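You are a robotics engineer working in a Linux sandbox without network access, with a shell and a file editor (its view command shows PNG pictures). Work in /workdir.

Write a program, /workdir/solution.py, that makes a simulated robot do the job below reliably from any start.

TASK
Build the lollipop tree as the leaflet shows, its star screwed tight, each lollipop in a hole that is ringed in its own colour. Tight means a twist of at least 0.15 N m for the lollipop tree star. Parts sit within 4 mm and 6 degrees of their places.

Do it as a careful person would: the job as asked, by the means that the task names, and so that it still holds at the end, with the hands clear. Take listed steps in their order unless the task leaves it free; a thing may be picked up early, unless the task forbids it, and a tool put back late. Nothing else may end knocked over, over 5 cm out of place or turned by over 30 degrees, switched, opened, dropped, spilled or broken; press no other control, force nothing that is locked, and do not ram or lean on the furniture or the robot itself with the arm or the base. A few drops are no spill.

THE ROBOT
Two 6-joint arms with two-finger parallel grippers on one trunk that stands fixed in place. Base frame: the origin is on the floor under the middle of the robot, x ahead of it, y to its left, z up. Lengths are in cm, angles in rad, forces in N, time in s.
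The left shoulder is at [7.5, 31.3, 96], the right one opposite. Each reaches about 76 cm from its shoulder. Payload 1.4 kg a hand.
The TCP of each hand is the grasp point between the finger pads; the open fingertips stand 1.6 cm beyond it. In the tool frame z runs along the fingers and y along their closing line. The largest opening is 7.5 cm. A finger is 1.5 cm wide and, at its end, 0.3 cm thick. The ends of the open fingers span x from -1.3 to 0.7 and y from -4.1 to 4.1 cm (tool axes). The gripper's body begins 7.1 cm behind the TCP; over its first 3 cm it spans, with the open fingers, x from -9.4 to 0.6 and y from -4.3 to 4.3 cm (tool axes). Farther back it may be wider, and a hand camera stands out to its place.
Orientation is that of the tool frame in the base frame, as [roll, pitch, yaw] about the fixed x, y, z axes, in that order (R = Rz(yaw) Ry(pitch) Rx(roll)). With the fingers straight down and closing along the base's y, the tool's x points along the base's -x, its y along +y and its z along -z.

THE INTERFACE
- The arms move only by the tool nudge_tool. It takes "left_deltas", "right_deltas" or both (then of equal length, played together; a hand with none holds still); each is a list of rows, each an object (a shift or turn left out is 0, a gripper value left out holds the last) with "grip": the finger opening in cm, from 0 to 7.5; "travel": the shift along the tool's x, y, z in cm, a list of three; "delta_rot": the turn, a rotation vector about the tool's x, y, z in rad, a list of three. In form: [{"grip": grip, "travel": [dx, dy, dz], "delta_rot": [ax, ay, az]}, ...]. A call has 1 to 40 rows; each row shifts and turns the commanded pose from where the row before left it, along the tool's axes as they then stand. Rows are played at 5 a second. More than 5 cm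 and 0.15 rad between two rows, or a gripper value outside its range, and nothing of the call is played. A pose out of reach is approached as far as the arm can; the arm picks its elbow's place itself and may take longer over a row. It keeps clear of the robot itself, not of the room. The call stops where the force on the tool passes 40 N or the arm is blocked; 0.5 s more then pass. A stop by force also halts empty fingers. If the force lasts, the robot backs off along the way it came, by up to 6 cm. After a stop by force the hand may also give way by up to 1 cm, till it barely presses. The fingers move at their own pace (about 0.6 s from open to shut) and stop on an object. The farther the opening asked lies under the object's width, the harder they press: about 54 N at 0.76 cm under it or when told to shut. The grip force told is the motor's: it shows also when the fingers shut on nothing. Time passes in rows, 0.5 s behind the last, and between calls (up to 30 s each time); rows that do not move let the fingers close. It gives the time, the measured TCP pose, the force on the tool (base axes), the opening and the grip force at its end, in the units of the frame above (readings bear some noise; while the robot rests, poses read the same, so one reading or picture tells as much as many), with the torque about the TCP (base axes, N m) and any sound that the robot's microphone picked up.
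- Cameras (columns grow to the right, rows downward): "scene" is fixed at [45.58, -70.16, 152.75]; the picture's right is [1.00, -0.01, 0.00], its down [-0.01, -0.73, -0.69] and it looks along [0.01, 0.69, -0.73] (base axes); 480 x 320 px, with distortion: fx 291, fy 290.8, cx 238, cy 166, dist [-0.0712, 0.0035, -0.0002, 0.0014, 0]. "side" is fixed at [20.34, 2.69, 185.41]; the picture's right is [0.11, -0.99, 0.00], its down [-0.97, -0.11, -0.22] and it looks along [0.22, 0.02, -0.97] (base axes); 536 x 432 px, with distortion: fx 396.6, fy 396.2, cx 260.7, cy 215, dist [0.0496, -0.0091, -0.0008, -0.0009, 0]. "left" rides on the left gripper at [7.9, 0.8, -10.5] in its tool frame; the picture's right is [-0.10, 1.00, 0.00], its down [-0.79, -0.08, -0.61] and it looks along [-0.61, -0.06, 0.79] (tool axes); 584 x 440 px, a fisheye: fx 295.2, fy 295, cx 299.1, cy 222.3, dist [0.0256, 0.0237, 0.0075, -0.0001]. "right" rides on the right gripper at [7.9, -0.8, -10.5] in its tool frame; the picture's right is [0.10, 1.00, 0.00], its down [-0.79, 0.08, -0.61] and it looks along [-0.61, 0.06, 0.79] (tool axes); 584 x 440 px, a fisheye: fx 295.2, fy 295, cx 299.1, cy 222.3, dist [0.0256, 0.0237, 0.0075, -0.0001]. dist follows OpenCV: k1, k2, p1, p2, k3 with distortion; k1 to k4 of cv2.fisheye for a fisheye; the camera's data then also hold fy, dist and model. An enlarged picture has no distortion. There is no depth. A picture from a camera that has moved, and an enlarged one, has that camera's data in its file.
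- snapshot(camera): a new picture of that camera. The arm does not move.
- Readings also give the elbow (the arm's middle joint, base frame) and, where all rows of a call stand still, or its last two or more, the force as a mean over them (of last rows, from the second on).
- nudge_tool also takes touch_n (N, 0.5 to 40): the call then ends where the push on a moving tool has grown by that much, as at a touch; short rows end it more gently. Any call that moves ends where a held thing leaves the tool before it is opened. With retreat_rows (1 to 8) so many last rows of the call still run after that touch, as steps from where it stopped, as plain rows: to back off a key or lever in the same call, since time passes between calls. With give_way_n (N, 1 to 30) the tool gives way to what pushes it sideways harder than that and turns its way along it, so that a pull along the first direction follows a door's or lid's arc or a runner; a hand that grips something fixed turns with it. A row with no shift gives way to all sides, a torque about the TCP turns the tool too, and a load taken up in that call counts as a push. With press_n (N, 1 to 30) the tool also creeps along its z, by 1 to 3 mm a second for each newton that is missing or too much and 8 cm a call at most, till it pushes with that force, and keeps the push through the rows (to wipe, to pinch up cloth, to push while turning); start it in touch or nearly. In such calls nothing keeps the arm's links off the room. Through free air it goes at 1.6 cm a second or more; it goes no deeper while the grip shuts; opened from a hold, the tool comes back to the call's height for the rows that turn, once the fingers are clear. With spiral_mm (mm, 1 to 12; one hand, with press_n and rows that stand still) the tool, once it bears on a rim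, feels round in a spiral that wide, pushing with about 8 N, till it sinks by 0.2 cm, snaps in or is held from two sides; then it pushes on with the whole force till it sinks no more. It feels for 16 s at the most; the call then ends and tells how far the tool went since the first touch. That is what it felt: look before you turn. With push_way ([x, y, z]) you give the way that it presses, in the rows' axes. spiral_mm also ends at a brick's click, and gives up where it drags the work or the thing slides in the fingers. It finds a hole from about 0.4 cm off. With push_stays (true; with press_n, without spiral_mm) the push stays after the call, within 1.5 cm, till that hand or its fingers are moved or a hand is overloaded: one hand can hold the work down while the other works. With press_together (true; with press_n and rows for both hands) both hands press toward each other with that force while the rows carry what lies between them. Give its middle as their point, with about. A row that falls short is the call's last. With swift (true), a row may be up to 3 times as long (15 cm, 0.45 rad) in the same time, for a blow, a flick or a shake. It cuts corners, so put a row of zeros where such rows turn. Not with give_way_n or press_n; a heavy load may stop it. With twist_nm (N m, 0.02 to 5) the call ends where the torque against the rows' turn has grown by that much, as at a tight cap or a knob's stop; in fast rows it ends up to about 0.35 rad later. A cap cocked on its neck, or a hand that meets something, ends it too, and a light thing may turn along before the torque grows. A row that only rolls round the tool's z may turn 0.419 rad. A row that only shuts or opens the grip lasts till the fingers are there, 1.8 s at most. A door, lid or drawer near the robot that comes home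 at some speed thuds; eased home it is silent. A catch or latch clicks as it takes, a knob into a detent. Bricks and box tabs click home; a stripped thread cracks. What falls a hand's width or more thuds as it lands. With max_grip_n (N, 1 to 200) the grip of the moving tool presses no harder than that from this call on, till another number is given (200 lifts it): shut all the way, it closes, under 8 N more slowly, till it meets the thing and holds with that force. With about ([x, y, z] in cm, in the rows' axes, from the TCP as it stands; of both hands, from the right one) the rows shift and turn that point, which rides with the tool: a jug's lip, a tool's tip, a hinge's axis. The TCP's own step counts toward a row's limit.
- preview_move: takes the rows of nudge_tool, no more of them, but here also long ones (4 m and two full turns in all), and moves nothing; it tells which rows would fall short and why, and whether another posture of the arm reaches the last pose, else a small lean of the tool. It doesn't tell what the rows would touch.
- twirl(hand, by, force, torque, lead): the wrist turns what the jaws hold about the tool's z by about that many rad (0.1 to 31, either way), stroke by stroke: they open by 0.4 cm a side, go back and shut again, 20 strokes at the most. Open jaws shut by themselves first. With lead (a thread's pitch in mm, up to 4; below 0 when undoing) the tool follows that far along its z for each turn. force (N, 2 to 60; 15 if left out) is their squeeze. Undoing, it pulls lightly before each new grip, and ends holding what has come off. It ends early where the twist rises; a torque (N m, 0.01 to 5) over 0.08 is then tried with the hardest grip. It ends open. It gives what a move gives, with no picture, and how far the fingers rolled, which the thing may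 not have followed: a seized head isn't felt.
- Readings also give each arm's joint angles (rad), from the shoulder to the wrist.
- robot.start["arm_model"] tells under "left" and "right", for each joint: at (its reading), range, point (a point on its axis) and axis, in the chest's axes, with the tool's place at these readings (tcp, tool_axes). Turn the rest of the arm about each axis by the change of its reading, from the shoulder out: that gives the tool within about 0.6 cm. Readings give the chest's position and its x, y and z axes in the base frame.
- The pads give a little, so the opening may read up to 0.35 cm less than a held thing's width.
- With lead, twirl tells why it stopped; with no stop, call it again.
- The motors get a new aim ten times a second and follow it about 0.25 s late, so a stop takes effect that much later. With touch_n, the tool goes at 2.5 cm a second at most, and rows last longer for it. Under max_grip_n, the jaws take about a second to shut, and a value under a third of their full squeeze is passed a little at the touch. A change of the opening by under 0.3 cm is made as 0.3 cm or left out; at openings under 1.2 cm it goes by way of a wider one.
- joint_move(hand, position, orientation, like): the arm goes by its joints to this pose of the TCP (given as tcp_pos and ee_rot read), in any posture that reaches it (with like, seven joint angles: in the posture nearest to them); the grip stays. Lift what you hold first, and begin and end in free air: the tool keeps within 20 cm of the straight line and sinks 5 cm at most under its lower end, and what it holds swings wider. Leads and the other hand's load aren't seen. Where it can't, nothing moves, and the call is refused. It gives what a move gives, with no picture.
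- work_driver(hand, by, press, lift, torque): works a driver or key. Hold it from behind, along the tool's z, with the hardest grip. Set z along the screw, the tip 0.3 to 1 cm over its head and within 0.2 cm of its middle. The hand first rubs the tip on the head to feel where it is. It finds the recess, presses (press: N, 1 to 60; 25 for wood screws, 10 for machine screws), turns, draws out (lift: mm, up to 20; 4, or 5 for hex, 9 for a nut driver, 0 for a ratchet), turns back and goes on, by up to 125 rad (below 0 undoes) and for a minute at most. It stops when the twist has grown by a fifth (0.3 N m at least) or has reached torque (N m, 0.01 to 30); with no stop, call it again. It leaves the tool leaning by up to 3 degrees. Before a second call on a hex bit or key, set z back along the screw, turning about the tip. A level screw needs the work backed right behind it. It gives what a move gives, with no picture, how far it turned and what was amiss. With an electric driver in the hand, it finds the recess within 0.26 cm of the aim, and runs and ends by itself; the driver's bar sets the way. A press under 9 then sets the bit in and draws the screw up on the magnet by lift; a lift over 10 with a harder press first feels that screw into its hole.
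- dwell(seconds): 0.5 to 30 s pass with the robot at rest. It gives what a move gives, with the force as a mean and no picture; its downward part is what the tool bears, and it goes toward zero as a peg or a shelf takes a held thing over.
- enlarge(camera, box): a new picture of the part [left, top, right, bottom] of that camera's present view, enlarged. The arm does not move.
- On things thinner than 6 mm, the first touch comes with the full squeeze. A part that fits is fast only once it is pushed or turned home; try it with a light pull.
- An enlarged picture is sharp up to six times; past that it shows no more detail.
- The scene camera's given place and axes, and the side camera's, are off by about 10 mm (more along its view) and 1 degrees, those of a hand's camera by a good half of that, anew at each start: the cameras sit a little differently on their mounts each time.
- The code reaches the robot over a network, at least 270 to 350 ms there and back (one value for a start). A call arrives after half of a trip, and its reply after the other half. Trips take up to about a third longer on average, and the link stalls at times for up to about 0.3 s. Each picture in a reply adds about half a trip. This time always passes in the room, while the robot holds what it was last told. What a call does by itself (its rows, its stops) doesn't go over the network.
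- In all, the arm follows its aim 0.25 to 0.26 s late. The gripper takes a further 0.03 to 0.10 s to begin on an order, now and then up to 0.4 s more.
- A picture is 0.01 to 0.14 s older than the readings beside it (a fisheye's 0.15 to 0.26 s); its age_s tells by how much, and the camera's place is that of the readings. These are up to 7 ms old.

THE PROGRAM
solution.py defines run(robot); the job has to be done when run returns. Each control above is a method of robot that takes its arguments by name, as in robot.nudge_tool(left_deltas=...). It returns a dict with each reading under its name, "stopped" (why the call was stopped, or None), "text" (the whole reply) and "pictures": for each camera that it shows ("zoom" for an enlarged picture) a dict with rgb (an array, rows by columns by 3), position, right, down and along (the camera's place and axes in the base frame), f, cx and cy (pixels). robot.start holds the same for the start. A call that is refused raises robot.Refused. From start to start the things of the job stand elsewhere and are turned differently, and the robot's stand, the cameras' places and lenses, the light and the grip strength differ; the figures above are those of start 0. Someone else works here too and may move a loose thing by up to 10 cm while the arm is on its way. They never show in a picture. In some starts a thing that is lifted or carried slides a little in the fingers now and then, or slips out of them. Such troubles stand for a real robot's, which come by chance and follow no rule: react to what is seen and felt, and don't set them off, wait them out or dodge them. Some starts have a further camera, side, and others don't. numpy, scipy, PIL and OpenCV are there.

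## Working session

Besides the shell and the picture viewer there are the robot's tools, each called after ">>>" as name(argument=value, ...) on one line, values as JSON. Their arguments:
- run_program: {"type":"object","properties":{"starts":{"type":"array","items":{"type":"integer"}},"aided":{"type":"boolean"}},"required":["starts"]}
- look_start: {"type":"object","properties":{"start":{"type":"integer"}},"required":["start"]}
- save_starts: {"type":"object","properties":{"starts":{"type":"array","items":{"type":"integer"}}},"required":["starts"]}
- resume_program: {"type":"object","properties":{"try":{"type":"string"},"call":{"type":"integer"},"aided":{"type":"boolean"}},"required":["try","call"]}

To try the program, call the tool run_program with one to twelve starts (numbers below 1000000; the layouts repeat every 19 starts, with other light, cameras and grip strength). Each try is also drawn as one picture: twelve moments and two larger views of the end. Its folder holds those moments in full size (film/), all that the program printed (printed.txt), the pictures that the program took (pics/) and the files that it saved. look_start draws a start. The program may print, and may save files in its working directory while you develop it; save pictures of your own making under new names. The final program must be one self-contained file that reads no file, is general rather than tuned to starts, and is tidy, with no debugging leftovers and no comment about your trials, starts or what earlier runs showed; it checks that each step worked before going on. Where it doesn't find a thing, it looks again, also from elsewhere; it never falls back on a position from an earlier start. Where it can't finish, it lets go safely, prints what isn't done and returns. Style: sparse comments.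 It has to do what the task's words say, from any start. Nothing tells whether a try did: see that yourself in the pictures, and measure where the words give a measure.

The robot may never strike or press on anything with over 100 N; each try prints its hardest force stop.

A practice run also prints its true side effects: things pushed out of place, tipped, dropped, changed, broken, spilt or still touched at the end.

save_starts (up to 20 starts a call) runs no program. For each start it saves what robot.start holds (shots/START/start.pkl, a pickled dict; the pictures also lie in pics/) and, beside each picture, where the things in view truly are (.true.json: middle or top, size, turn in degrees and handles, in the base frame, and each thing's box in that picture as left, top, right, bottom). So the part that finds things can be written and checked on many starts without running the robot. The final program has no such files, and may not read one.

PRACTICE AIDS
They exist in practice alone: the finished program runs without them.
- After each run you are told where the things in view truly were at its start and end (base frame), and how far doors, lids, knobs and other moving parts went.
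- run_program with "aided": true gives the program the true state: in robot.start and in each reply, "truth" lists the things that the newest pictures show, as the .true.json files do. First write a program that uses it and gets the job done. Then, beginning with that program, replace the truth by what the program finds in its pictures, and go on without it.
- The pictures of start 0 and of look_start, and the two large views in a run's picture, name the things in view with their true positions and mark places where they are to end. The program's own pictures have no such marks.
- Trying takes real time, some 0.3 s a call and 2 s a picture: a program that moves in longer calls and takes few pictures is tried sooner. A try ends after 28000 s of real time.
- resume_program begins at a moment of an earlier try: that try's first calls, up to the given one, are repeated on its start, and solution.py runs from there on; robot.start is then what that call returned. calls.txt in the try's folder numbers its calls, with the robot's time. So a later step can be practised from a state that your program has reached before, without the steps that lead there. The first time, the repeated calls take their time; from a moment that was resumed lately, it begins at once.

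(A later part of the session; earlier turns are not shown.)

```bash
cd /workdir; cat dev/p1* dev/dbg* dev/p3*
```

```text
"""Builds the lollipop tree with two arms, guided by the hand cameras. Lengths are in cm."""
import itertools

import cv2
import numpy as np
from scipy import ndimage
from scipy.optimize import least_squares
from scipy.spatial.distance import cdist
from scipy.spatial.transform import Rotation

PI = np.pi
X, Y, Z = np.eye(3)


class Trouble(Exception):
    """A step did not work."""


class Lost(Trouble):
    """A thing is not where it was taken to be."""

    def __init__(self, thing):
        super().__init__(f'the {thing.name} got lost')
        self.thing = thing


class Shifted(Trouble):
    """The tree has moved."""


# ---------------------------------------------------------------- geometry

def norm(v):
    return np.linalg.norm(v, axis=-1)


def unit(v):
    return np.asarray(v, float) / (norm(v)[..., None] + 1e-12)


def pose(p=(0, 0, 0), R=np.eye(3)):
    p = np.asarray(p, float)
    T = np.zeros(np.broadcast_shapes(p.shape[:-1], R.shape[:-2]) + (4, 4))
    T[..., :3, :3], T[..., :3, 3], T[..., 3, 3] = R, p, 1
    return T


def turn(axis, angle=1.0):
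    v = np.asarray(angle, float)[..., None] * axis
    return pose(R=Rotation.from_rotvec(v.reshape(-1, 3)).as_matrix().reshape(v.shape[:-1] + (3, 3)))


def rotvec(T):
    return Rotation.from_matrix(T[..., :3, :3]).as_rotvec()


def twist(x):
    return pose(x[..., :3]) @ turn(x[..., 3:6])


def inv(T):
    R = np.swapaxes(T[..., :3, :3], -1, -2)
    return pose(-(R @ T[..., :3, 3:])[..., 0], R)


def at(T):
    return T[..., :3, 3]


def axis(T, k=2):
    return T[..., :3, k]


def carry(T, points):
    return np.asarray(points, float) @ np.swapaxes(T[..., :3, :3], -1, -2) + at(T)[..., None, :]


def frame(p, z, x=(0.9, 0.31, 0.17)):
    z = unit(z)
    y = unit(np.cross(z, x))
    return pose(p, np.stack(np.broadcast_arrays(np.cross(y, z), y, z), -1))


def angle(a, b):
    return np.arccos(np.clip(np.sum(unit(a) * unit(b), -1), -1, 1))


def wrap(a, period=2 * PI):
    return (a + period / 2) % period - period / 2


def grid(*values):
    return [g.ravel() for g in np.meshgrid(*values, indexing='ij')]


def circle(n, radius=1.0, z=0.0, start=0.0):
    a = start + np.arange(n) * 2 * PI / n
    return np.c_[radius * np.cos(a), radius * np.sin(a), np.full(n, z)]


def tube(radius, z0, z1, n=32):
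    return np.r_[circle(n, radius, z0), circle(n, radius, z1)]


def brick(xs, ys, zs):
    return np.array(list(itertools.product(xs, ys, zs)), float)


def beads(a, b, r0, r1, n):
    """A row of n spheres (x, y, z, radius) from a to b."""
    return np.linspace([*a, r0], [*b, r1], n)


def spheres(T, local):
    moved = carry(T, local[:, :3])
    return np.concatenate([moved, np.broadcast_to(local[:, 3:], moved.shape[:-1] + (1,))], -1)


def directions(n):
    k = np.arange(n) + 0.5
    z = 1 - 2 * k / n
    return np.c_[np.sqrt(1 - z * z) * np.cos(2.39996 * k), np.sqrt(1 - z * z) * np.sin(2.39996 * k), z]


# ---------------------------------------------------------------- kinematics

UPPER, FORE, WRIST, HAND = 26.4, (24.5, 0, 6.0), 7.4, (4.4, 0, 16.63)
LOW = np.array([-2.0, -1.53, 0.04, -1.535, -1.535, -2.059])
HIGH = np.array([2.0, 2.05, 3.05, 1.535, 1.535, 2.059])
BACKLASH = np.array([0.0019, 0, 0, 0, 0.0007, 0.0003])
FINGER = np.vstack([beads((low + r, r, z), (0.65 - r, r, z), r, r, n) for z, low, r, n in (
    (1.45, -0.75, 0.17, 4), (1.0, -1.15, 0.21, 4), (0.5, -1.55, 0.25, 4), (-0.1, -2.05, 0.31, 4),
    (-0.9, -2.7, 0.46, 4), (-1.9, -3.6, 0.7, 3), (-3.1, -4.9, 0.95, 3), (-4.5, -6.3, 1.25, 3), (-6, -9.3, 1.35, 5))])
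PALM = np.vstack([beads((-8.3, y, -8), (-0.5, y, -8), 1.2, 1.2, n) for y, n in ((-3.2, 5), (-1.1, 2), (1.1, 2), (3.2, 5))]
                 + [beads((-4.4, 0, -10.5), (-4.4, 0, -16.6), 3.7, 3.7, 3), beads((0.5, 0, -11.6), (5.5, 0, -11.6), 1, 1, 3), [[-8.2, 0, -10.2, 1.5]]])


def hand(width):
    """Spheres that fill the gripper at an opening."""
    finger = FINGER + [0, width / 2, 0, 0]
    return np.vstack([finger, finger * [1, -1, 1, 1], PALM])


def links(q):
    """Frames of upper arm, forearm, wrist, wrist yoke and tool, seen from the shoulder."""
    q = np.moveaxis(q, -1, 0)
    upper = turn(Z, q[0]) @ pose(2 * X) @ turn(Y, q[1])
    fore = upper @ pose(UPPER * Z) @ turn(Y, q[2] - PI / 2)
    wrist = fore @ pose(FORE) @ turn(Y, q[3])
    yoke = wrist @ pose(WRIST * X) @ turn(Z, q[4]) @ turn(Y, PI / 2)
    return upper, fore, wrist, yoke, yoke @ turn(Z, q[5]) @ pose(HAND)


def solve(T):
    """Joint angles for tool poses seen from the shoulder; nan out of reach."""
    w = at(T @ pose(-np.array(HAND)))
    q0 = np.arctan2(w[..., 1], w[..., 0])
    Q = turn(Z, -q0) @ T
    z = axis(Q)
    q4, pitch = np.arcsin(np.clip(z[..., 1], -1, 1)), np.arctan2(-z[..., 2], z[..., 0])
    M = inv(turn(Y, pitch) @ turn(Z, q4) @ turn(Y, PI / 2)) @ Q
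    r, h = norm(w[..., :2]) - 2 - WRIST * np.cos(pitch), w[..., 2] + WRIST * np.sin(pitch)
    d = np.hypot(r, h)
    c = (UPPER ** 2 + d ** 2 - np.dot(FORE, FORE)) / (2 * UPPER * d)
    q1 = np.arctan2(r, h) - np.arccos(np.where(np.abs(c) < 1, c, np.nan))
    slope = np.arctan2(UPPER * np.cos(q1) - h, r - UPPER * np.sin(q1)) + np.arctan2(FORE[2], FORE[0])
    return np.stack([q0, q1, slope - q1 + PI / 2, pitch - slope, q4, np.arctan2(M[..., 1, 0], M[..., 0, 0])], -1)


def leeway(q):
    return np.nan_to_num(np.minimum(q - LOW, HIGH - q), nan=-1).min(-1)


# ---------------------------------------------------------------- pictures

def camera_pose(picture):
    R = np.array([picture['right'], picture['down'], picture['along']], float).T
    return pose(picture['position'], Rotation.from_matrix(R).as_matrix())


class View:
    """A hand camera's picture with the joint angles it was taken at."""

    def __init__(self, arm, picture):
        self.arm, self.width, self.rgb = arm, arm.width, picture['rgb']
        self.f = np.array([picture['f'], picture.get('fy', picture['f'])])
        self.c = np.array([picture['cx'], picture['cy']])
        self.k = picture['dist'] if picture.get('model') == 'fisheye' else None
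        self.q = arm.read_joints(camera_pose(picture) @ inv(arm.mount)) + arm.slack
        self.cache, self.others = {}, np.zeros((0, 4))
        self.place()

    def place(self):
        self.tool = self.arm.fk(self.q)
        self.T = self.tool @ self.arm.eye

    def bend(self, t):
        return t * np.polyval([*self.k[::-1], 1], t * t)

    def pixel(self, c):
        if self.k is None:
            return c[..., :2] / np.maximum(c[..., 2:], 1e-3) * self.f + self.c
        r = norm(c[..., :2]) + 1e-9
        return c[..., :2] * (self.bend(np.arctan2(r, c[..., 2])) / r)[..., None] * self.f + self.c

    def project(self, points):
        return self.pixel((np.asarray(points, float) - at(self.T)) @ self.T[:3, :3])

    def sight(self, px):
        xy = (np.asarray(px, float) - self.c) / self.f
        if self.k is None:
            return unit(np.concatenate([xy, np.ones_like(xy[..., :1])], -1))
        table = np.linspace(0, 1.6, 800)
        t = np.interp(norm(xy), self.bend(table), table)[..., None]
        return np.concatenate([unit(xy) * np.sin(t), np.cos(t)], -1)

    def ray(self, px):
        return self.sight(px) @ self.T[:3, :3].T

    def on_level(self, px, z):
        d = self.ray(px)
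        return at(self.T) + d * ((z - self.T[2, 3]) / np.minimum(d[..., 2:], -1e-3))

    def sample(self, image, px, outside=0.0):
        px = np.asarray(px, np.float32)
        flat = px.reshape(-1, 2)
        padded = np.resize(flat, (len(flat) // 1024 + 1, 1024, 2))
        out = cv2.remap(image, padded, None, cv2.INTER_LINEAR, borderValue=(outside,) * 4)
        return out.reshape((-1,) + image.shape[2:])[:len(flat)].reshape(px.shape[:-1] + image.shape[2:])

    def kept(self, key, make):
        if key not in self.cache:
            self.cache[key] = np.asarray(make(), np.float32)
        return self.cache[key]

    @property
    def smooth(self):
        return self.kept('smooth', lambda: cv2.GaussianBlur(self.rgb.astype(np.float32), (0, 0), 0.7) + 2)

    @property
    def tone(self):
        """Red-blue and green-magenta log chroma and log brightness, relative to the base's white."""
        mix = np.array([[1, 0, -1], [-0.5, 1, -0.5], [1 / 3, 1 / 3, 1 / 3]]).T
        return self.kept('tone', lambda: np.log(self.smooth / self.arm.white) @ mix)
import pickle, time, os, io, types
np.set_printoptions(precision=2, suppress=True, linewidth=170)
CALLS = [0]
OFF = os.environ.get('OFF')
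def LOG(*a):
    a = [round(float(x), 2) if isinstance(x, (float, np.floating)) else x for x in a]
    if OFF: print(*a)
    else:
        with open('log.txt', 'a') as f: print(CALLS[0], *a, file=f)
_G = globals()
class _P(pickle.Pickler):
    def persistent_id(self, o):
        if type(o).__name__ in ('Robot', 'Spy'): return 'robot'
        if isinstance(o, type) and _G.get(o.__name__) is o and o.__module__ == __name__: return 'class:' + o.__name__
        if isinstance(o, dict) and 'smooth' in o: return 'cache'
class _U(pickle.Unpickler):
    robot = None
    def persistent_load(self, k):
        return self.robot if k == 'robot' else {} if k == 'cache' else _G[k[6:]]
def SAVE(name, obj):
    if OFF: return
    with open(name + '.pkl', 'wb') as f: _P(f).dump(obj)
def LOAD(path, robot=None):
    u = _U(open(path, 'rb')); u.robot = robot
    return u.load()
class Spy:
    def __init__(self, robot):
        self.r = robot; self.start = robot.start; self.Refused = robot.Refused; self.truth = robot.start.get('truth'); self.clock = 0
    def __getattr__(self, name):
        def call(**kw):
            CALLS[0] += 1
            r = getattr(self.r, name)(**kw)
            if r.get('truth'): self.truth = r['truth']
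            self.clock = r.get('clock', self.clock); self.last = r
            for k in r:
                if 'sound' in k or 'heard' in k: LOG('   SOUND', k, r[k])
            return r
        return call
KEEP = 1
def SHOT(v, tag, *shapes):
    if OFF: return
    im = v.rgb.copy(); os.makedirs('dbg', exist_ok=True)
    if KEEP: SAVE(f'dbg/{CALLS[0]:04d}_{tag}', (v, shapes))
    for pieces, T in shapes:
        p, n, px, w = edges(v, pieces, T, .1)
        for a, b in zip(v.project(carry(T, p)), w):
            cv2.circle(im, tuple(int(round(c)) for c in a), 1, (0, 255, 0) if b > .25 else (255, 0, 0), -1)
    cv2.putText(im, f'{CALLS[0]} {tag}', (5, 30), 0, 1, (255, 255, 0), 2)
    os.makedirs('dbg', exist_ok=True); cv2.imwrite(f'dbg/{CALLS[0]:04d}_{tag}.jpg', im[..., ::-1])
def REVIVE(path, robot, cls):
    robot = Spy(robot); t, *rest = LOAD(path, robot); t.__class__ = cls
    for a in t.arms: a.robot = robot; a.read(robot.start); a.__dict__.setdefault('idle_twist', [.1])
    for x in t.things: x.failures = []; x.label = x.colour if x.kind == 'lollipop' else x.kind; x.pieces = Thing(x.kind, x.T, x.colour if x.kind == 'lollipop' else None).pieces
    return t
def TRUTH(robot, thing):
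    L = [x for x in robot.truth or [] if thing.name.split()[0] in x['name']]
    x = min(L, key=lambda x: norm(at(thing.T) - x['centre'])) if L else None
    return x and (x['centre'], x['tilt'], x['yaw'])


# ---------------------------------------------------------------- arms

EMPTY = 0.1


class Arm:
    def __init__(self, robot, name):
        self.robot, self.name = robot, name
        start = robot.start
        model = start['arm_model'][name]
        self.shoulder = np.array([*model['point'][0][:2], model['point'][1][2]]) + start['chest position']
        self.side = np.sign(self.shoulder[1])
        self.rest = np.array([0.35 * self.side, -0.45, 1.95, 1.2, 0, 0])
        self.error, self.slack, self.motors = np.zeros(17), np.zeros(6), np.zeros(6)
        self.white = np.full(3, 190.0)
        self.load, self.hold, self.grasp, self.held_width = None, None, None, 0
        self.idle_twist = [0.1]
        self.read(start)
        self.aim = self.motors
        self.mount = inv(self.reading) @ camera_pose(start['pictures'][name])
        self.lens = View(self, start['pictures'][name])

    def read(self, reply):
        self.reading = pose(reply[self.name + '_tcp_pos'], Rotation.from_euler('xyz', reply[self.name + '_ee_rot']).as_matrix())
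        before, self.motors = self.motors, self.read_joints(self.reading)
        self.slack = np.clip(self.slack + before - self.motors, -BACKLASH, BACKLASH)
        self.q = self.motors + self.slack
        self.width = reply[self.name + '_grip_width']
        self.force = np.array(reply[self.name + '_ft_force'])
        self.torque = np.array(reply[self.name + '_torque'])
        self.stopped = reply['stopped']
        if self.load:
            self.load.T = self.T @ inv(self.hold)

    def read_joints(self, T):
        return solve(pose(-self.shoulder) @ T)

    @property
    def root(self):
        return pose(self.shoulder) @ twist(np.r_[self.error[12:], 0])

    def links(self, q):
        return self.root @ np.array(links(q + self.error[:6]))

    def fk(self, q):
        return self.links(q)[-1]

    def ik(self, T):
        return solve(inv(self.root) @ T) - self.error[:6]

    @property
    def T(self):
        return self.fk(self.q)

    @property
    def bias(self):
        """The shift from where the tool is to where it is told to be."""
        return pose(at(self.fk(self.aim)) - at(self.T))

    @property
    def eye(self):
        return self.mount @ twist(self.error[6:12])

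    def gripper(self, width):
        return np.vstack([hand(width), [*carry(self.eye, [-1.3 * Z])[0], 2.2]])

    def body(self, q, width=None, load=None):
        """Spheres that fill the arm from the elbow on, and whether the hand keeps clear of the arm itself."""
        upper, fore, wrist, yoke, tool = self.links(q)
        limb = np.concatenate([spheres(fore, beads((0, 0, 2), FORE, 5.5, 4.5, 6)), spheres(wrist, beads((0, 0, 0), (4, 0, 0), 4.5, 4, 2))], -2)
        gripper = spheres(tool, self.gripper(self.width if width is None else width))
        root = spheres(upper, beads((0, 0, -4), UPPER * Z, 7, 5, 6))
        apart = lambda a, b: (norm(a[..., None, :3] - b[..., None, :, :3]) - a[..., None, 3] - b[..., None, :, 3]).min((-1, -2))
        camera, bulk = gripper[..., -1:, :], spheres(tool, np.array([[0, 0, 0, 4], [-4.4, 0, -7, 5.5]]))
        clear = (apart(limb, camera) > 0.6) & (apart(root, np.concatenate([camera, bulk], -2)) > 4)
        parts = [limb, spheres(yoke, beads((-5, 0, 0), (-7.5, 0, 0), 4, 4, 2)), gripper]
        return np.concatenate(parts + ([] if load is None else [spheres(tool, load)]), -2), clear

    def rows(self, start, end, pace):
        """Joint angles and rows that lead the commanded pose straight through joint space."""
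        fine = np.linspace(start, end, 25)
        T = links(fine)[-1]
        step = inv(T[:-1]) @ T[1:]
        cost = np.max([norm(at(step)) / 4.5, norm(rotvec(step)) / 0.135, np.abs(np.diff(fine, axis=0)).max(1) / 0.2], 0)
        cost = np.r_[0, np.cumsum(cost + 1e-9)] / pace
        share = np.interp(np.linspace(0, cost[-1], int(cost[-1]) + 2), cost, np.linspace(0, 1, 25))
        q = start + share[:, None] * (end - start)
        T = links(q)[-1]
        return [(a, {'travel': at(s).tolist(), 'delta_rot': rotvec(s).tolist()}) for a, s in zip(q[1:], inv(T[:-1]) @ T[1:])]

    def play(self, path, pace=1.0, width=None, **options):
        """Follows a path of joint angles at a pace for each leg; False if the robot stopped on the way."""
        steps = [s for a, b, p in zip([self.aim, *path], path, np.broadcast_to(pace, len(path))) for s in self.rows(a, b, p)]
        if width is not None and not self.load:
            steps[0][1]['grip'] = float(width)
        for k in range(0, len(steps), 40):
            self.read(self.robot.nudge_tool(**{self.name + '_deltas': [row for _, row in steps[k:k + 40]]}, **options))
            self.aim = self.motors if self.stopped else steps[k:k + 40][-1][0]
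            LOG('   stop', self.name, self.stopped[:140], at(self.T), self.force, self.width) if self.stopped else 0  #D
            if self.load and self.width < 0.55 * self.held_width:
                self.held_width = self.width
                raise Lost(self.load)
            if self.stopped:
                return False
        return True

    def slide(self, T, speed=4.0, **options):
        """Leads the tool in a straight line to a pose, at a speed in cm/s."""
        start = self.fk(self.aim)
        way, swing = at(T) - at(start), rotvec(T @ inv(start))
        share = np.linspace(0, 1, int(max(norm(way), 15 * norm(swing)) / (0.2 * speed)) + 2)[1:, None]
        path = self.ik(pose(at(start) + share * way) @ turn(share * swing) @ pose(R=start[:3, :3]))
        if leeway(path).min() < -0.02:
            raise Trouble(f'the {self.name} arm cannot go straight on')
        return self.play(list(path), **options)

    def back_off(self, distance):
        """Draws the hand back along its fingers as far as the arm allows."""
        path = self.ik(self.fk(self.aim) @ pose(-np.linspace(1, distance, int(distance))[:, None] * Z))
        path = list(itertools.takewhile(lambda q: leeway(q) > -0.02, path))
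        if path:
            self.play(path)

    def settle(self, T, point, within, tries=6):
        """Corrects the aim till a point of the tool is near its place in pose T; gives the offset between aim and T."""
        for _ in range(tries):
            off = (carry(T, [point]) - carry(self.T, [point]))[0]
            if norm(off * [1, 1, 0.6]) < within:
                break
            self.slide(pose(0.6 * off * min(1, 0.6 / norm(off))) @ self.fk(self.aim))
        return pose(at(self.fk(self.aim)) - at(T))

    def grip(self, width, force=200):
        self.read(self.robot.nudge_tool(**{self.name + '_deltas': [{'grip': float(width)}]}, max_grip_n=force))
        return self.width

    def snapshot(self):
        return View(self, self.robot.snapshot(camera=self.name)['pictures'][self.name])

    def zoom(self, points, margin=1.0):
        """An enlarged picture that holds the points with a margin around them."""
        c = carry(inv(self.T @ self.eye), np.reshape(points, (-1, 3)))
        px = self.lens.pixel(c)
        size = np.array(self.lens.rgb.shape[1::-1])
        half = np.clip(np.ptp(px, axis=0).max() / 2 + margin * self.lens.f[0] / norm(c).min(), 45, size[1] / 2 - 1)
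        middle = np.clip((px.min(0) + px.max(0)) / 2, half, size - half)
        box = np.r_[middle - half, middle + half].astype(int).tolist()
        reply = self.robot.enlarge(camera=self.name, box=box)
        return View(self, reply['pictures']['zoom'])
```

```bash
cd /workdir; cat dev/p2.py dev/p2a.py dev/p2b.py
```

```text
# ---------------------------------------------------------------- the base's rings, and calibration on them

RING_INK = {'red': (0.84, 0.34, 0.32), 'orange': (0.98, 0.57, 0.33), 'green': (0.39, 0.69, 0.40),
            'blue': (0.34, 0.53, 0.85), 'purple': (0.53, 0.40, 0.70), 'pink': (0.95, 0.52, 0.66)}
BASE_HOLES = circle(10, 8.8)


def blobs(mask, least):
    count, labels, stats, _ = cv2.connectedComponentsWithStats(mask.astype(np.uint8))
    for k in range(1, count):
        x, y, w, h, area = stats[k]
        if area >= least and x > 1 and y > 1 and x + w < mask.shape[1] - 1 and y + h < mask.shape[0] - 1:
            window = np.s_[y - 2:y + h + 2, x - 2:x + w + 2]
            yield window, labels[window] == k


def filled_hull(mask):
    return cv2.fillConvexPoly(np.zeros(mask.shape, np.uint8), cv2.convexHull(np.argwhere(mask)[:, ::-1]), 1)


def ring_marks(view, size):
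    """Centre, colour name and surrounding white of coloured rings that are at most size pixels wide."""
    paper = cv2.morphologyEx(view.smooth, cv2.MORPH_CLOSE, np.ones((int(size) | 1,) * 2, np.uint8))
    ratio = view.smooth / cv2.blur(paper, (5, 5))
    ink = np.ptp(ratio, axis=-1)
    marks = []
    for window, blob in blobs(ink > 0.15, 12):
        strength = np.percentile(ink[window][blob], 85)
        colour = np.median(ratio[window][blob & (ink[window] > 0.8 * strength)], axis=0)
        white = np.median(paper[window][blob], axis=0)
        disc = filled_hull(blob)
        weight = np.maximum(np.clip(ink[window] / strength, 0, 1) * ndimage.binary_dilation(disc), ndimage.binary_erosion(disc, iterations=2))
        hue = {name: angle(np.log(colour) - np.log(colour).mean(), np.log(c) - np.log(c).mean()) for name, c in RING_INK.items()}
        if strength > 0.2 and colour.max() > 0.5 and white.min() > 0.62 * white.max() and blob.sum() > 0.5 * disc.sum():
            marks.append((np.array(ndimage.center_of_mass(weight))[::-1] + [window[1].start, window[0].start], hue, white))
    return marks


def spot_base(view):
    """The base's pose as this view has it, with the pixels and colours of the rings it shows, or None."""
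    marks = [m for m in ring_marks(view, 31) if view.ray(m[0])[2] < -0.25]
    if len(marks) < 7:
        return None
    px = np.array([m[0] for m in marks])
    floor = (view.on_level(px, view.T[2, 3] - 1) - at(view.T)) @ [1, 1j, 0]
    model = BASE_HOLES @ [1, 1j, 0]
    i, j = np.nonzero(~np.eye(len(px), dtype=bool))
    scale = (floor[j] - floor[i]) / (model[3] - model[0])
    gap = np.abs((floor[i, None] + scale[:, None] * (model - model[0]))[..., None] - floor) / (np.abs(scale)[:, None, None] + 1e-9)
    best = np.argmax(np.maximum(1.5 - gap.min(2), 0).sum(1) * (np.abs(scale) > 1 / 60) * (np.abs(scale) < 1 / 10))
    middle = (floor[i[best]] - scale[best] * model[0]) / np.abs(scale[best])
    T = pose(at(view.T) + [middle.real, middle.imag, -1 / np.abs(scale[best])]) @ turn(Z, np.angle(scale[best]))
    match, seen = gap[best].argmin(1), gap[best].min(1) < 1.5
    for limit in (3, 1.2, 0.9):
        if seen.sum() < 7:
            return None
        miss = lambda x: (view.project(carry(T @ twist(x), BASE_HOLES[seen])) - px[match[seen]]).ravel()
        T = T @ twist(least_squares(miss, np.zeros(6), loss='soft_l1', f_scale=0.3).x)
        gap = norm(view.project(carry(T, BASE_HOLES))[:, None] - px)
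        match, seen = gap.argmin(1), gap.min(1) < limit
    if seen.sum() < 7 or axis(T)[2] < 0.95:
        return None
    return T, {k: marks[match[k]] for k in np.flatnonzero(seen)}


def ring_sights(views):
    """The base's rough pose, the rings that each view shows of it, and the rings' colours."""
    spots = [(v, s) for v in views for s in [spot_base(v)] if s]
    yaws = np.array([np.arctan2(T[1, 0], T[0, 0]) for _, (T, _) in spots])
    yaw = np.angle(np.exp(10j * yaws).sum()) / 10
    sights, hues = [], [[] for _ in BASE_HOLES]
    for (view, (_, marks)), own in zip(spots, yaws):
        for k, (px, hue, _) in marks.items():
            hole = (k + round((own - yaw) * 5 / PI)) % 10
            sights.append((view, hole, view.sight(px)))
            hues[hole].append(list(hue.values())[:5])
    for arm in {view.arm for view in views}:
        arm.white = np.median([m[2] for v, (_, marks) in spots if v.arm is arm for m in marks.values()], axis=0)
    base = pose(np.median([at(T) for _, (T, _) in spots], axis=0)) @ turn(Z, yaw)
    return base, sights, [list(RING_INK)[np.argmin(np.median(h, axis=0))] for h in hues]


def calibrate(arms, base, rings, balls=(), levels=()):
    """Fits the arms' errors and the base's pose, which it returns, to sights of rings and balls.

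    A sight is a view, the ring's or ball's number and its place in that camera's frame. Most balls lie at their level over the base."""
    views, number, seen = zip(*rings, *balls)
    number, seen, n = np.array(number), np.array(seen), len(rings)
    q, owner = np.array([v.q for v in views]), np.array([arms.index(v.arm) for v in views])
    member = (number[n:] == np.unique(number[n:])[:, None]) * 1.0
    prior = np.r_[[0.03] * 6, [0.7] * 3, [0.01] * 3, [0.25] * 3, [0.02] * 2]

    def miss(x):
        E = np.zeros((len(q), 4, 4))
        for k, (arm, error) in enumerate(zip(arms, x[4:].reshape(2, -1))):
            arm.error = error * prior
            E[owner == k] = arm.fk(q[owner == k]) @ arm.eye
        rays = unit((E[:, :3, :3] @ seen[..., None])[..., 0])
        across = np.eye(3) - 0.995 * rays[n:, :, None] * rays[n:, None]
        rough = at(E[n:]) + rays[n:] * norm(seen[n:])[:, None]
        centres = np.linalg.solve(np.tensordot(member, across, 1), np.tensordot(member, across @ rough[..., None], 1))[..., 0]
        points = np.r_[carry(pose(x[:3]) @ turn(Z, x[3]), BASE_HOLES[number[:n]]), member.T @ centres]
        heights = 12 * np.tanh((centres[:, 2] - x[2] - levels) / 0.8)
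        return np.r_[(unit(points - at(E)) - rays).ravel() / 0.001, heights, x[4:]]

    start = np.r_[at(base), rotvec(base)[2], np.ravel([arm.error / prior for arm in arms])]
    x = least_squares(miss, start, loss='soft_l1', f_scale=2).x
    LOG('calibration', len(rings), len(balls), np.sqrt(np.mean(miss(x)[:3 * n] ** 2)), x[:4])  #D
    miss(x)
    return pose(x[:3]) @ turn(Z, x[3])


# ---------------------------------------------------------------- colours

TONES = {'red': (1.05, -0.4, -1.0), 'orange': (1.2, 0.04, -0.55), 'green': (-0.03, 0.63, -0.8), 'blue': (-1.06, 0.03, -0.65),
         'purple': (-0.3, -0.46, -0.75), 'pink': (0.27, -0.39, -0.3), 'teal': (-0.84, 0.41, -0.65), 'yellow': (1.27, 0.48, -0.4),
         'wood': (0.6, 0.12, -0.5), 'table': (0.4, 0.08, -0.35), 'white': (0.001, 0, -0.1), 'mat': (-0.16, 0.02, -0.65),
         'steel': (0.02, 0, -0.7), 'dark': (0.001, 0, -1.7), 'brown': (1.4, 0.3, -1.4)}


def unlike(tone, colour, shade=0.0):
    """How far tones are from a colour, in steps of its usual spread; strong colours may lie in shade."""
    u, v, light = TONES[colour]
    full = np.hypot(u, v)
    along, across = (tone[..., 0] * u + tone[..., 1] * v) / full, (tone[..., 1] * u - tone[..., 0] * v) / full
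    slack = 1 + shade * min(full, 1) * np.clip(light - tone[..., 2], 0, 1.5)
    return np.sqrt(((along - full) / (0.08 + 0.17 * full)) ** 2 + (across / (0.06 + 0.06 * full)) ** 2 + ((tone[..., 2] - light) / 0.4) ** 2) / slack


COLOURS = list(TONES)
SHADES = np.stack(np.meshgrid(np.arange(-2, 2.5, 0.03), np.arange(-1.2, 1.2, 0.03), np.arange(-3, 0.8, 0.1), indexing='ij'), -1)
ODDITY = np.stack([unlike(SHADES.astype(np.float32), name) for name in COLOURS])
PALETTE = np.where(ODDITY.min(0) < 3.5, ODDITY.argmin(0), len(COLOURS)).astype(np.uint8)


def colours(view):
    """For each pixel the number of its colour."""
    def nearest():
        index = np.rint((view.tone - SHADES[0, 0, 0]) / (SHADES[1, 1, 1] - SHADES[0, 0, 0])).astype(int)
        return PALETTE[tuple(np.moveaxis(index.clip(0, np.array(PALETTE.shape) - 1), -1, 0))]

    return view.kept('colours', nearest)


def painted(view, colour):
    return view.kept(colour, lambda: colours(view) == COLOURS.index(colour))


def unhidden(view):
    """1 where no hand is in the way."""
    def mask():
        image = np.ones(view.rgb.shape[:2], np.uint8)
        hands = np.r_[spheres(view.tool, hand(view.width)), view.others]
        hands = hands[norm(hands[:, :3] - at(view.T)) > hands[:, 3] + 2.5]
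        hands = hands[(hands[:, :3] - at(view.T)) @ axis(view.T) > 1]
        for px, radius in zip(view.project(hands[:, :3]), view.f[0] * (1.1 * hands[:, 3] + 0.3) / norm(hands[:, :3] - at(view.T))):
            cv2.circle(image, tuple(px.astype(int).tolist()), int(radius), 0, -1)
        dark = (view.tone[..., 2] < -1.0) & (norm(view.tone[..., :2]) < 0.3)
        return cv2.erode(((image > 0) | ~dark).astype(np.uint8), np.ones((3, 3), np.uint8))

    return view.kept('unhidden', mask)


# ---------------------------------------------------------------- the parts' shapes

def plate(corners, half):
    return np.array([[x, y, z] for x, z in corners for y in (-half, half)])


def square(side, z0, z1):
    return brick([-side / 2, side / 2], [-side / 2, side / 2], [z0, z1])


def star_pieces(middle=3.26, reach=2.28, notch=1.08, half=0.56):
    rim = [(r * np.sin(k * PI / 5), middle + r * np.cos(k * PI / 5)) for k in range(10) for r in [notch if k % 2 else reach]]
    return [plate([rim[k - 1], rim[k], rim[k + 1], (0, middle)], half) for k in range(0, 10, 2)]


def ring_pieces(holes, colours):
    return [(colour, hole + circle(32, 1.05)) for hole, colour in zip(holes, colours)]


BALL, STICK, NECK, TIP = 1.3, 0.225, 2.1, 7.45
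PEG, SQUARE, BODY, SHAFT, ROD = 1.6, 1.38, 7.75, 10.75, 14.35
DISC, HUB, BEAD = 1.85, 3.05, 2.6
TIER_HOLES = circle(4, 4.6, DISC, PI / 4)
GLOBE = np.vstack([circle(20, np.cos(a), np.sin(a), a) for a in np.linspace(-1.45, 1.45, 13)])
SHAPES = {
    'lollipop': [(None, 1.29 * GLOBE), ('', tube(0.38, -NECK, -1.2, 12)), ('white', tube(STICK, -TIP, -NECK, 12))],
    'trunk': [('wood', square(SQUARE, -PEG, 0)), ('wood', tube(1.5, 0, BODY)), ('wood', square(SQUARE, BODY, SHAFT)),
              ('steel', tube(0.3, SHAFT, ROD, 12))],
    'tier': ring_pieces(TIER_HOLES, ['pink'] * 4),
    'bead': [('teal', tube(1.4, 0, BEAD))],
    'star': [('yellow', tube(1.4, 0, 1.5)), ('yellow', tube(0.85, 1.5, 2.5))] + [('yellow', p) for p in star_pieces()],
}


def silhouette(view, pieces, T):
    """Points on a shape's outline in its own frame, the outward direction there in the picture, and their pieces."""
    M = inv(frame(at(view.T), at(T) - at(view.T))) @ T
    flatten = lambda points: (lambda c: c[:, :2] / c[:, 2:] * M[2, 3])(carry(M, points))
    loops = []
    for _, points in pieces:
        order = cv2.convexHull(flatten(points).astype(np.float32), returnPoints=False)[:, 0]
        loops.append(points[np.r_[order, order[0]]])
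    rims = [flatten(loop) for loop in loops]
    found = []
    for k, (loop, rim) in enumerate(zip(loops, rims)):
        way = np.r_[0, np.cumsum(norm(np.diff(rim, axis=0)))]
        marks = np.arange(0.05, way[-1] - 0.05, max(0.15, way[-1] / 100))
        here, ahead = (np.stack([np.interp(s, way, c) for c in loop.T], 1) for s in (marks, marks + 0.01))
        free = np.full(len(here), pieces[k][0] != '')
        for other in rims[:k] + rims[k + 1:]:
            out = unit(np.diff(other, axis=0)) @ [[0, -1], [1, 0]]
            free &= ((flatten(here)[:, None] - other[:-1]) * out).sum(-1).max(1) > 0.06
        found.append((here[free], ahead[free], np.full(free.sum(), k)))
    here, ahead, piece = map(np.concatenate, zip(*found))
    return here, unit(view.project(carry(T, ahead)) - view.project(carry(T, here))) @ [[0, -1], [1, 0]], piece


def edges(view, pieces, T, reach):
    """For each outline point that can be seen, the nearest fitting edge within reach cm and how sure it is."""
    points, normal, piece = silhouette(view, pieces, T)
    px = view.project(carry(T, points))
    scale = view.f[0] / norm(carry(T, points) - at(view.T))
    half = int(np.clip(2 * reach * np.median(scale), 4, 80))
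    steps = np.arange(-half - 4, half + 5) / 2
    line = px[:, None] + normal[:, None] * steps[:, None]
    rgb, tone = view.sample(view.smooth, line, 1.0), view.sample(view.tone, line, -9.0)
    odd = np.zeros(tone.shape[:2])
    for k in set(piece):
        odd[piece == k] = unlike(tone[piece == k], pieces[k][0], 1.0)
    slope = norm(rgb[:, 6:-2] - rgb[:, 2:-6]) / (norm(rgb).mean(1, keepdims=True) + 40)
    inner, outer = odd[:, :-8], odd[:, 8:]
    dark = view.sample(unhidden(view), line) < 0.5
    peak = slope >= ndimage.maximum_filter1d(slope, 3, axis=1)
    peak[:, [0, -1]] = False
    fits = peak * np.tanh(slope / 0.12) * np.exp(-(inner / 3) ** 4) * np.clip(0.35 + (outer - inner) / 2, 0, 1) * ~dark[:, 8:]
    row, best = np.arange(len(px)), np.argmax(fits * np.exp(-0.5 * (steps[4:-4] * 2 / half) ** 2), 1).clip(1, 2 * half - 1)
    a, b, c = (slope[row, best + k] for k in (-1, 0, 1))
    shift = steps[4:-4][best] + np.clip((a - c) / (4 * (a - 2 * b + c) - 1e-9), -0.25, 0.25)
    shown = ~dark[:, half] & ~dark[:, half + 8] | (fits[row, best] > 0.3)
    return [v[shown] for v in (points, normal / scale[:, None], px + normal * shift[:, None], fits[row, best])]


def fit(views, pieces, T, spread, reaches=(0.7, 0.6, 0.45, 0.35, 0.25, 0.15, 0.1), pivot=np.eye(4)):
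    """The pose near T whose outline suits the views, and the share of the outline that lies on edges.

    spread is the doubt about T along and about the axes of the pivot, a frame fixed in the shape."""
    start, back = T @ pivot, inv(pivot)
    x = np.zeros(6 + 2 * len(views))
    sway = np.r_[spread, np.full(2 * len(views), 0.04)]
    for reach in reaches:
        sets = [edges(view, pieces, T, reach) for view in views]
        sure = np.concatenate([s[3] for s in sets])
        if not len(sure):
            return T, 0.0

        def miss(x):
            M = start @ twist(x) @ back
            return np.concatenate([((v.project(carry(M, p)) - px) * n).sum(1) + unit(n) @ x[6 + 2 * k:8 + 2 * k]
                                   for k, (v, (p, n, px, _)) in enumerate(zip(views, sets))])

        r = miss(x)
        J = np.stack([(miss(x + d) - r) / 1e-4 for d in np.eye(len(x)) * 1e-4], 1)
        step = np.zeros(len(x))
        for width in (reach, reach / 2, reach / 3, reach / 4):
            weight = sure / (1 + ((r + J @ step) / width) ** 2) ** 2 / (0.05 + reach / 3) ** 2
            step = -np.linalg.solve(J.T * weight @ J + np.diag(sway ** -2), J.T * weight @ r + x / sway ** 2)
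        x += step
        T = start @ twist(x) @ back
    return T, float(np.sum((sure > 0.25) & (np.abs(r + J @ step) < 0.08)) / (len(sure) + 5))
```

```bash
cd /workdir; cat dev/p2c.py
```

```text
# ---------------------------------------------------------------- finding the parts

SWEETS = ['red', 'orange', 'green', 'blue', 'purple', 'pink']
PAINT = {'trunk': 'wood', 'tier': 'white', 'bead': 'teal', 'star': 'yellow'}
MIDDLE = {'lollipop': 0, 'trunk': BODY / 2, 'tier': DISC, 'bead': BEAD / 2, 'star': 2.3}


class Thing:
    def __init__(self, kind, T, colour=None):
        self.kind, self.T, self.colour = kind, T, colour or PAINT[kind]
        self.name, self.label = f'{colour} {kind}' if colour else kind, colour or kind
        self.pieces = [(self.colour if c is None else c, points) for c, points in SHAPES[kind]]
        self.holder, self.placed, self.failures = None, False, []

    @property
    def middle(self):
        return at(self.T) + MIDDLE[self.kind] * axis(self.T)

    def showing(self, views):
        """The nearest views that show this thing's colour where it is taken to be."""
        def shows(view):
            patch = view.project(carry(frame(self.middle, self.middle - at(view.T)), circle(8, 0.7)))
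            return np.mean((unlike(view.sample(view.tone, patch), self.colour) < 2.5) * view.sample(unhidden(view), patch)) > 0.4

        return sorted([v for v in views if norm(at(v.T) - self.middle) < 55 and shows(v)], key=lambda v: norm(at(v.T) - self.middle))[:6]


def woodiness(view):
    def grade():
        u, v = view.tone[..., 0], view.tone[..., 1]
        return np.clip((u - 0.42) / 0.13, 0, 1) * (u < 0.9) * (np.abs(v - 0.2 * u) < 0.09)

    return view.kept('woodiness', grade)


class Census:
    """For each cell of a box of space, the share of the views that show each colour there."""
    STEP = 0.6

    def __init__(self, views, low, high):
        self.low, self.views = np.array(low), views
        axes = [np.arange(a, b, self.STEP, dtype=np.float32) for a, b in zip(low, high)]
        cells = np.stack(grid(*axes), 1)
        counts = np.zeros((len(COLOURS) + 2, len(cells)), np.float32)
        for view in views:
            near = np.flatnonzero(norm(cells - at(view.T)) < 48)
            px = np.rint(view.project(cells[near]))
            clear = view.sample(unhidden(view), px) > 0.5
            near, px = near[clear], px[clear]
            counts[view.sample(colours(view), px).astype(int), near] += 1
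            counts[-1, near] += view.sample(woodiness(view), px)
        self.shares = (counts / np.maximum(counts[:-1].sum(0) + 0.5, 3)).reshape([-1] + [len(a) for a in axes])

    def share(self, colour):
        return self.shares[-1 if colour == 'wood' else COLOURS.index(colour)]

    def peaks(self, colour, least, apart, most):
        level = ndimage.gaussian_filter(self.share(colour), 1.0, mode='constant')
        tops = np.argwhere((level > least) & (level == ndimage.maximum_filter(level, 3)))
        found = []
        for point in tops[np.argsort(-level[tuple(tops.T)])] * self.STEP + self.low:
            if len(found) < most and all(norm(point - p) > apart for p in found):
                found.append(point)
        return found

    def filled(self, colour, points):
        return ndimage.map_coordinates(self.share(colour), np.moveaxis((points - self.low) / self.STEP, -1, 0), order=1).mean(-1)


def stick_direction(views, colour, ball, ways):
    """Of the given directions from the ball, the one in which the views show a stick."""
    score = np.zeros(len(ways))
    for view in views:
        def ridge():
            blue = np.log(view.smooth[..., 2])
            crest = cv2.morphologyEx(blue, cv2.MORPH_TOPHAT, cv2.getStructuringElement(cv2.MORPH_ELLIPSE, (15, 15)))
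            return cv2.GaussianBlur(np.clip(crest / 0.3, 0, 1) * (norm(view.tone[..., :2]) < 0.3), (0, 0), 1.2)

        shaft = view.project(ball + ways[:, None] * np.linspace(NECK + 0.2, TIP - 0.2, 14)[:, None])
        length = np.sin(angle(ways, ball - at(view.T)))
        score += view.sample(view.kept('ridge', ridge), shaft).mean(1) * np.minimum(2 * length, 1)
        score += 0.3 * view.sample(painted(view, colour), view.project(ball + 1.8 * ways)) * (length > 0.75)
    return ways[np.argmax(score)]


def round_spots(view, colour):
    """Where balls of a colour would be that look like the round spots of this view."""
    def search():
        mask = ndimage.binary_fill_holes(cv2.morphologyEx(painted(view, colour), cv2.MORPH_CLOSE, np.ones((3, 3))) > 0)
        depth = cv2.distanceTransform(mask.astype(np.uint8), cv2.DIST_L2, cv2.DIST_MASK_PRECISE)
        peaks = np.argwhere((depth > 4) & (depth == cv2.dilate(depth, np.ones((11, 11)))))[:, ::-1]
        spots = []
        for px in peaks:
            E = frame(at(view.T), view.ray(px))
            cone = np.linspace(0.5, 1.7, 31) * depth[px[1], px[0]] / view.f[0]
            rays = unit(circle(24)[:, None] * cone[:, None] + Z)
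            line = view.project(carry(E, rays))
            inside = view.sample(mask.astype(np.float32), line) > 0.5
            end = inside.argmin(1)
            good = ~inside.all(1) & (end > 0) & (view.sample(unhidden(view), line[np.arange(24), (end + 4).clip(0, 30)]) > 0.5)
            rim, weight = rays[np.arange(24), end], good * 1.0
            for _ in range(6):
                m = np.linalg.lstsq(rim * weight[:, None], weight, rcond=None)[0]
                radius = np.arccos(1 / max(norm(m), 1 + 1e-6))
                off = angle(rim, m) / radius - 1
                weight = good / (1 + (off / 0.05) ** 2)
            centre = carry(E, [unit(m) * BALL / np.sin(radius)])[0]
            if (good & (np.abs(off) < 0.08)).sum() >= 13 and all(angle(centre - at(E), s - at(E)) > radius for s in spots):
                spots.append(centre)
        return carry(inv(view.T), np.reshape(spots, (-1, 3)))

    return carry(view.T, view.kept('spots ' + colour, search))


def find_balls(views, colour):
    """Centres of balls that at least two views agree on, each with those views."""
    spots = [(v, p) for v in views for p in round_spots(v, colour) if norm(p - at(v.T)) < 60]
    if not spots:
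        return []
    centres, eyes = np.array([p for _, p in spots]), np.array([at(v.T) for v, _ in spots])
    rays, far = unit(centres - eyes), norm(centres - eyes)[:, None, None]
    lengthwise = rays[:, :, None] * rays[:, None]
    trust = (np.eye(3) - lengthwise) / (0.1 + 0.004 * far) ** 2 + lengthwise / (0.002 * far ** 2 + 0.02 * far) ** 2
    blend = lambda w: np.linalg.solve(np.tensordot(w, trust, 1), np.tensordot(w, trust @ centres[..., None], 1))[..., 0]
    free, found = np.ones(len(spots), bool), []
    i, j = np.triu_indices(len(spots))
    guesses = blend(np.eye(len(spots))[i] + np.eye(len(spots))[j])
    off = guesses[:, None] - centres
    misfit = np.einsum('gsi,sij,gsj->gs', off, trust, off)
    while True:
        gain = np.maximum(10 - misfit, 0) * free
        members = gain[np.argmax(gain.sum(1))] > 0
        if gain.sum(1).max() < 13:
            return found
        ball = blend(members * 1.0)
        if np.median(far[members, 0, 0] / norm(ball - eyes[members])) < 1.2:
            found.append((ball, [spots[k][0] for k in np.flatnonzero(members)]))
        free &= ~members


def lollipop_at(views, colour, ball, shown, ways):
    near = [v for v in views if norm(at(v.T) - ball) < 48]
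    thing = Thing('lollipop', frame(ball, -stick_direction(near, colour, ball, ways)), colour)
    shown = sorted(shown, key=lambda v: norm(at(v.T) - ball))[:5]
    thing.T, thing.quality = fit(shown, thing.pieces, thing.T, [0.3, 0.3, 0.3, 0.05, 0.05, 1e-3], (0.3, 0.15, 0.1))
    return thing


def best_fit(kind, views, guesses):
    """The thing at the best of the guessed poses after fitting, or None."""
    best = None
    for T in guesses:
        thing = Thing(kind, T)
        shown = thing.showing(views)
        if len(shown) >= 2:
            thing.T, thing.quality = fit(shown, thing.pieces, T, [0.4] * 3 + [0.12, 0.12, 0.3], (0.5, 0.4, 0.3, 0.2, 0.15, 0.1))
            LOG('      guess', kind, thing.middle, axis(thing.T), thing.quality) if OFF == '2' else 0  #D
            if thing.quality > (best.quality if best else 0.25):
                best = thing
    return best


def trunk_likeness(views, T):
    """How well the views show the edges of a trunk's body, square ends and rod at each of the poses."""
    along = np.array([0.5, 2.2, 3.9, 5.6, 7.3, -0.9, 8.4, 9.3, 10.2, 11.6, 12.6, 13.6])
    radius = np.array([1.5] * 5 + [0.8] * 4 + [0.3] * 3)
    offsets = np.stack([np.maximum(radius - 0.4, 0), radius + 0.4], 1)[:, None] * np.array([[1], [-1]])
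    spine = at(T)[:, None] + along[:, None] * axis(T)[:, None]
    score, weight = np.zeros(spine.shape[:2]), np.zeros(spine.shape[:2])
    for view in views:
        k = np.flatnonzero((norm(spine[:, 3] - at(view.T)) < 45) & (view.sample(unhidden(view), view.project(spine[:, 3])) > 0.5))
        if len(k):
            across = np.cross(axis(T)[k], unit(spine[k, 3] - at(view.T)))
            px = view.project(spine[k])[:, :, None, None]
            px = px + (view.project(spine[k] + unit(across)[:, None])[:, :, None, None] - px) * offsets[..., None]
            inner, outer = np.moveaxis(view.sample(view.tone, px), -2, 0)
            suits = np.where(along[:, None] > SHAFT, inner[..., 0] < 0.3, (unlike(inner, 'wood') < 2) & (inner[..., 0] > outer[..., 0]))
            seen = view.sample(unhidden(view), px[:, :, 0, 0]) * np.clip(norm(across) * 4 - 1, 0, 1)[:, None]
            score[k] += seen * (suits * np.tanh(norm((inner - outer) * [1, 1, 0.4]) / 0.12)).mean(-1)
            weight[k] += seen
    parts = [score[:, k].sum(1) / (weight[:, k].sum(1) + 3) + 0.02 for k in (np.s_[:5], np.s_[5:9], np.s_[9:])]
    return np.prod(parts, 0) ** (1 / 3)


def find_trunk(census, floor):
    """The trunk, standing or lying."""
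    random = np.random.default_rng(0)
    cells = np.argwhere(census.share('wood').max(2) > 0.3) * census.STEP + census.low[:2]
    core = np.vstack([circle(3, 0.7, z) for z in np.linspace(1, BODY - 1, 4)])
    guesses = []
    for ways, heights, most in ([Z], (1.0, 1.8), 1500), (circle(48), (1.1,), 12000):
        spots = np.vstack([np.c_[cells, np.full(len(cells), floor + z)] for z in heights])
        T = np.concatenate([frame(spots - BODY / 2 * way * [1, 1, 0], way) for way in ways])
        fill = census.filled('wood', carry(T, core))
        T = T[np.argsort(-fill)[:min(most, (fill > 0.25).sum())]]
        T = T[np.argsort(-trunk_likeness(census.views, T))[:15]]
        for size in (0.4, 0.3, 0.2, 0.15) if len(T) else ():
            tries = T[:, None] @ twist(np.r_[[np.zeros(6)], random.normal(0, size, (30, 6)) * [1, 1, 1.5, 0.15, 0.15, 0]])
            score = trunk_likeness(census.views, tries.reshape(-1, 4, 4)).reshape(len(T), -1)
            T = tries[np.arange(len(T)), score.argmax(1)]
        guesses += list(zip(score.max(1), T)) if len(T) else []
    LOG('      trunk', [(round(g[0], 2), at(g[1]), axis(g[1])) for g in sorted(guesses, key=lambda g: -g[0])[:30:14]]) if OFF == '2' else 0  #D
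    best = [T for score, T in sorted(guesses, key=lambda g: -g[0])[:1] if score > 0.3]
    return best_fit('trunk', census.views, [T @ turn(Z, roll) for T in best for roll in np.arange(3) * PI / 6])


def extents(view, colour, point):
    """Directions across the view, and how far the coloured patch at the point reaches in each."""
    steps = np.arange(-5.5, 5.5, 0.1)
    plane = np.stack([*np.meshgrid(steps, steps), np.zeros((len(steps),) * 2)], -1)
    E = frame(point, point - at(view.T))
    px = view.project(carry(E, plane))
    tone = view.sample(view.tone, px) * [1, 1, 0] + np.multiply(TONES[colour], Z)
    labels = ndimage.label(ndimage.binary_opening(unlike(tone, colour) < 2.3))[0]
    middle = np.bincount(labels[norm(plane) < 1.2], minlength=2)[1:]
    patch = labels == middle.argmax() + 1
    if not middle.max():
        return np.zeros((0, 4))
    cut = ndimage.binary_dilation(view.sample(unhidden(view), px) < 0.5, iterations=3, border_value=1)[patch]
    reach = plane[patch] @ circle(16).T
    return np.c_[circle(16) @ E[:3, :3].T, reach.max(0) + 0.1][~cut[reach.argmax(0)]]


def find_small(census, kind):
    """The bead or the star, in any attitude."""
    thing = Thing(kind, pose())
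    corners = np.vstack([p[::len(p) // 32 + 1] for _, p in thing.pieces]) - MIDDLE[kind] * Z
    turns = (frame([0, 0, 0], directions(300))[:, None] @ turn(Z, np.arange(0, PI, PI / 10 if kind == 'star' else 4))).reshape(-1, 4, 4)
    guesses = []
    for point in census.peaks(thing.colour, 0.3, 4, 3):
        views = Thing(kind, pose(point - MIDDLE[kind] * Z)).showing(census.views)
        seen = np.vstack([extents(v, thing.colour, point) for v in views] + [np.zeros((0, 4))])
        if len(seen) < 20:
            continue
        ways = seen[:, :3]
        short = seen[:, 3] - (carry(turns, corners) @ ways.T).max(1)
        weight = np.ones_like(short)
        for _ in range(4):
            shift = np.linalg.solve(ways.T * weight[:, None] @ ways + 0.01 * np.eye(3), ((weight * short) @ ways)[..., None])[..., 0]
            weight = 1 / (1 + ((short - shift @ ways.T) / 0.2) ** 2)
        guesses += [pose(point + shift[k]) @ turns[k] @ pose(-MIDDLE[kind] * Z) for k in np.argsort(-weight.sum(1))[:2]]
        guesses += [pose(point + shift[np.argmax(weight.sum(1))] - BEAD / 2 * Z)] * (kind == 'bead')
    thing = best_fit(kind, census.views, guesses)
    if thing and kind == 'bead' and axis(thing.T)[2] < 0:
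        thing.T = thing.T @ pose(BEAD * Z) @ turn(X, PI)
    return thing


def fit_rings(views, T, holes, spread, limits=(1.0, 0.3, 0.15)):
    """The pose near T at which the holes suit the rings in the views, and how many rings were matched."""
    sights = []
    for view in views:
        points = carry(T, holes)
        scale = view.f[0] / norm(points - at(view.T))
        marks = ring_marks(view, min(2.6 * scale.max(), 150))
        if marks:
            sights.append((view, np.array([m[0] for m in marks]), scale))
    start, x, count = T, np.zeros(6), 0
    for limit in limits:
        pairs = []
        for view, px, scale in sights:
            gap = norm(view.project(carry(T, holes))[:, None] - px) / scale[:, None]
            seen = gap.min(1) < limit
            pairs.append((view, holes[seen], px[gap.argmin(1)[seen]], scale[seen, None]))
        count = sum(len(p[1]) for p in pairs)
        miss = lambda x: np.concatenate([((v.project(carry(start @ twist(x), h)) - px) / s).ravel() / 0.03 for v, h, px, s in pairs] + [x / spread])
        x = least_squares(miss, x, loss='soft_l1').x
        T = start @ twist(x)
    return T, count


def find_tier(views, level):
    """The tier from its pink rings, which lie near the given height."""
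    guesses = []
    for view in views:
        marks = [m[0] for m in ring_marks(view, 37) if min(m[1], key=m[1].get) == 'pink' and view.ray(m[0])[2] < -0.4]
        for a, b, c in itertools.permutations(view.on_level(np.reshape(marks, (-1, 2)), level), 3):
            if abs(norm(a - c) - 9.2) < 1.3 and norm((a + c) / 2 + np.cross(Z, a - c) / 2 - b) < 1:
                guesses.append(frame((a + c) / 2 - DISC * Z, Z, a - c) @ turn(Z, PI / 4))
    guesses = np.reshape(guesses, (-1, 4, 4))
    while len(guesses):
        alike = norm(at(guesses)[:, None] - at(guesses)) < 1.5
        best = np.argmax(alike.sum(1))
        near = sorted([v for v in views if v.sample(painted(v, 'pink'), v.project(carry(guesses[best], TIER_HOLES + 0.6 * X))).sum() > 1.5],
                      key=lambda v: norm(at(v.T) - at(guesses[best])))[:5]
        T, count = fit_rings(near, guesses[best], TIER_HOLES, [1, 1, 1, 0.1, 0.1, 0.2], (1.5, 0.7, 0.5))
        LOG('      tier', at(T), axis(T), count, len(near)) if OFF == '2' else 0  #D
        if count >= 6 and axis(T)[2] > 0.9:
            return Thing('tier', T)
        guesses = guesses[~alike[best]]
    return None
```

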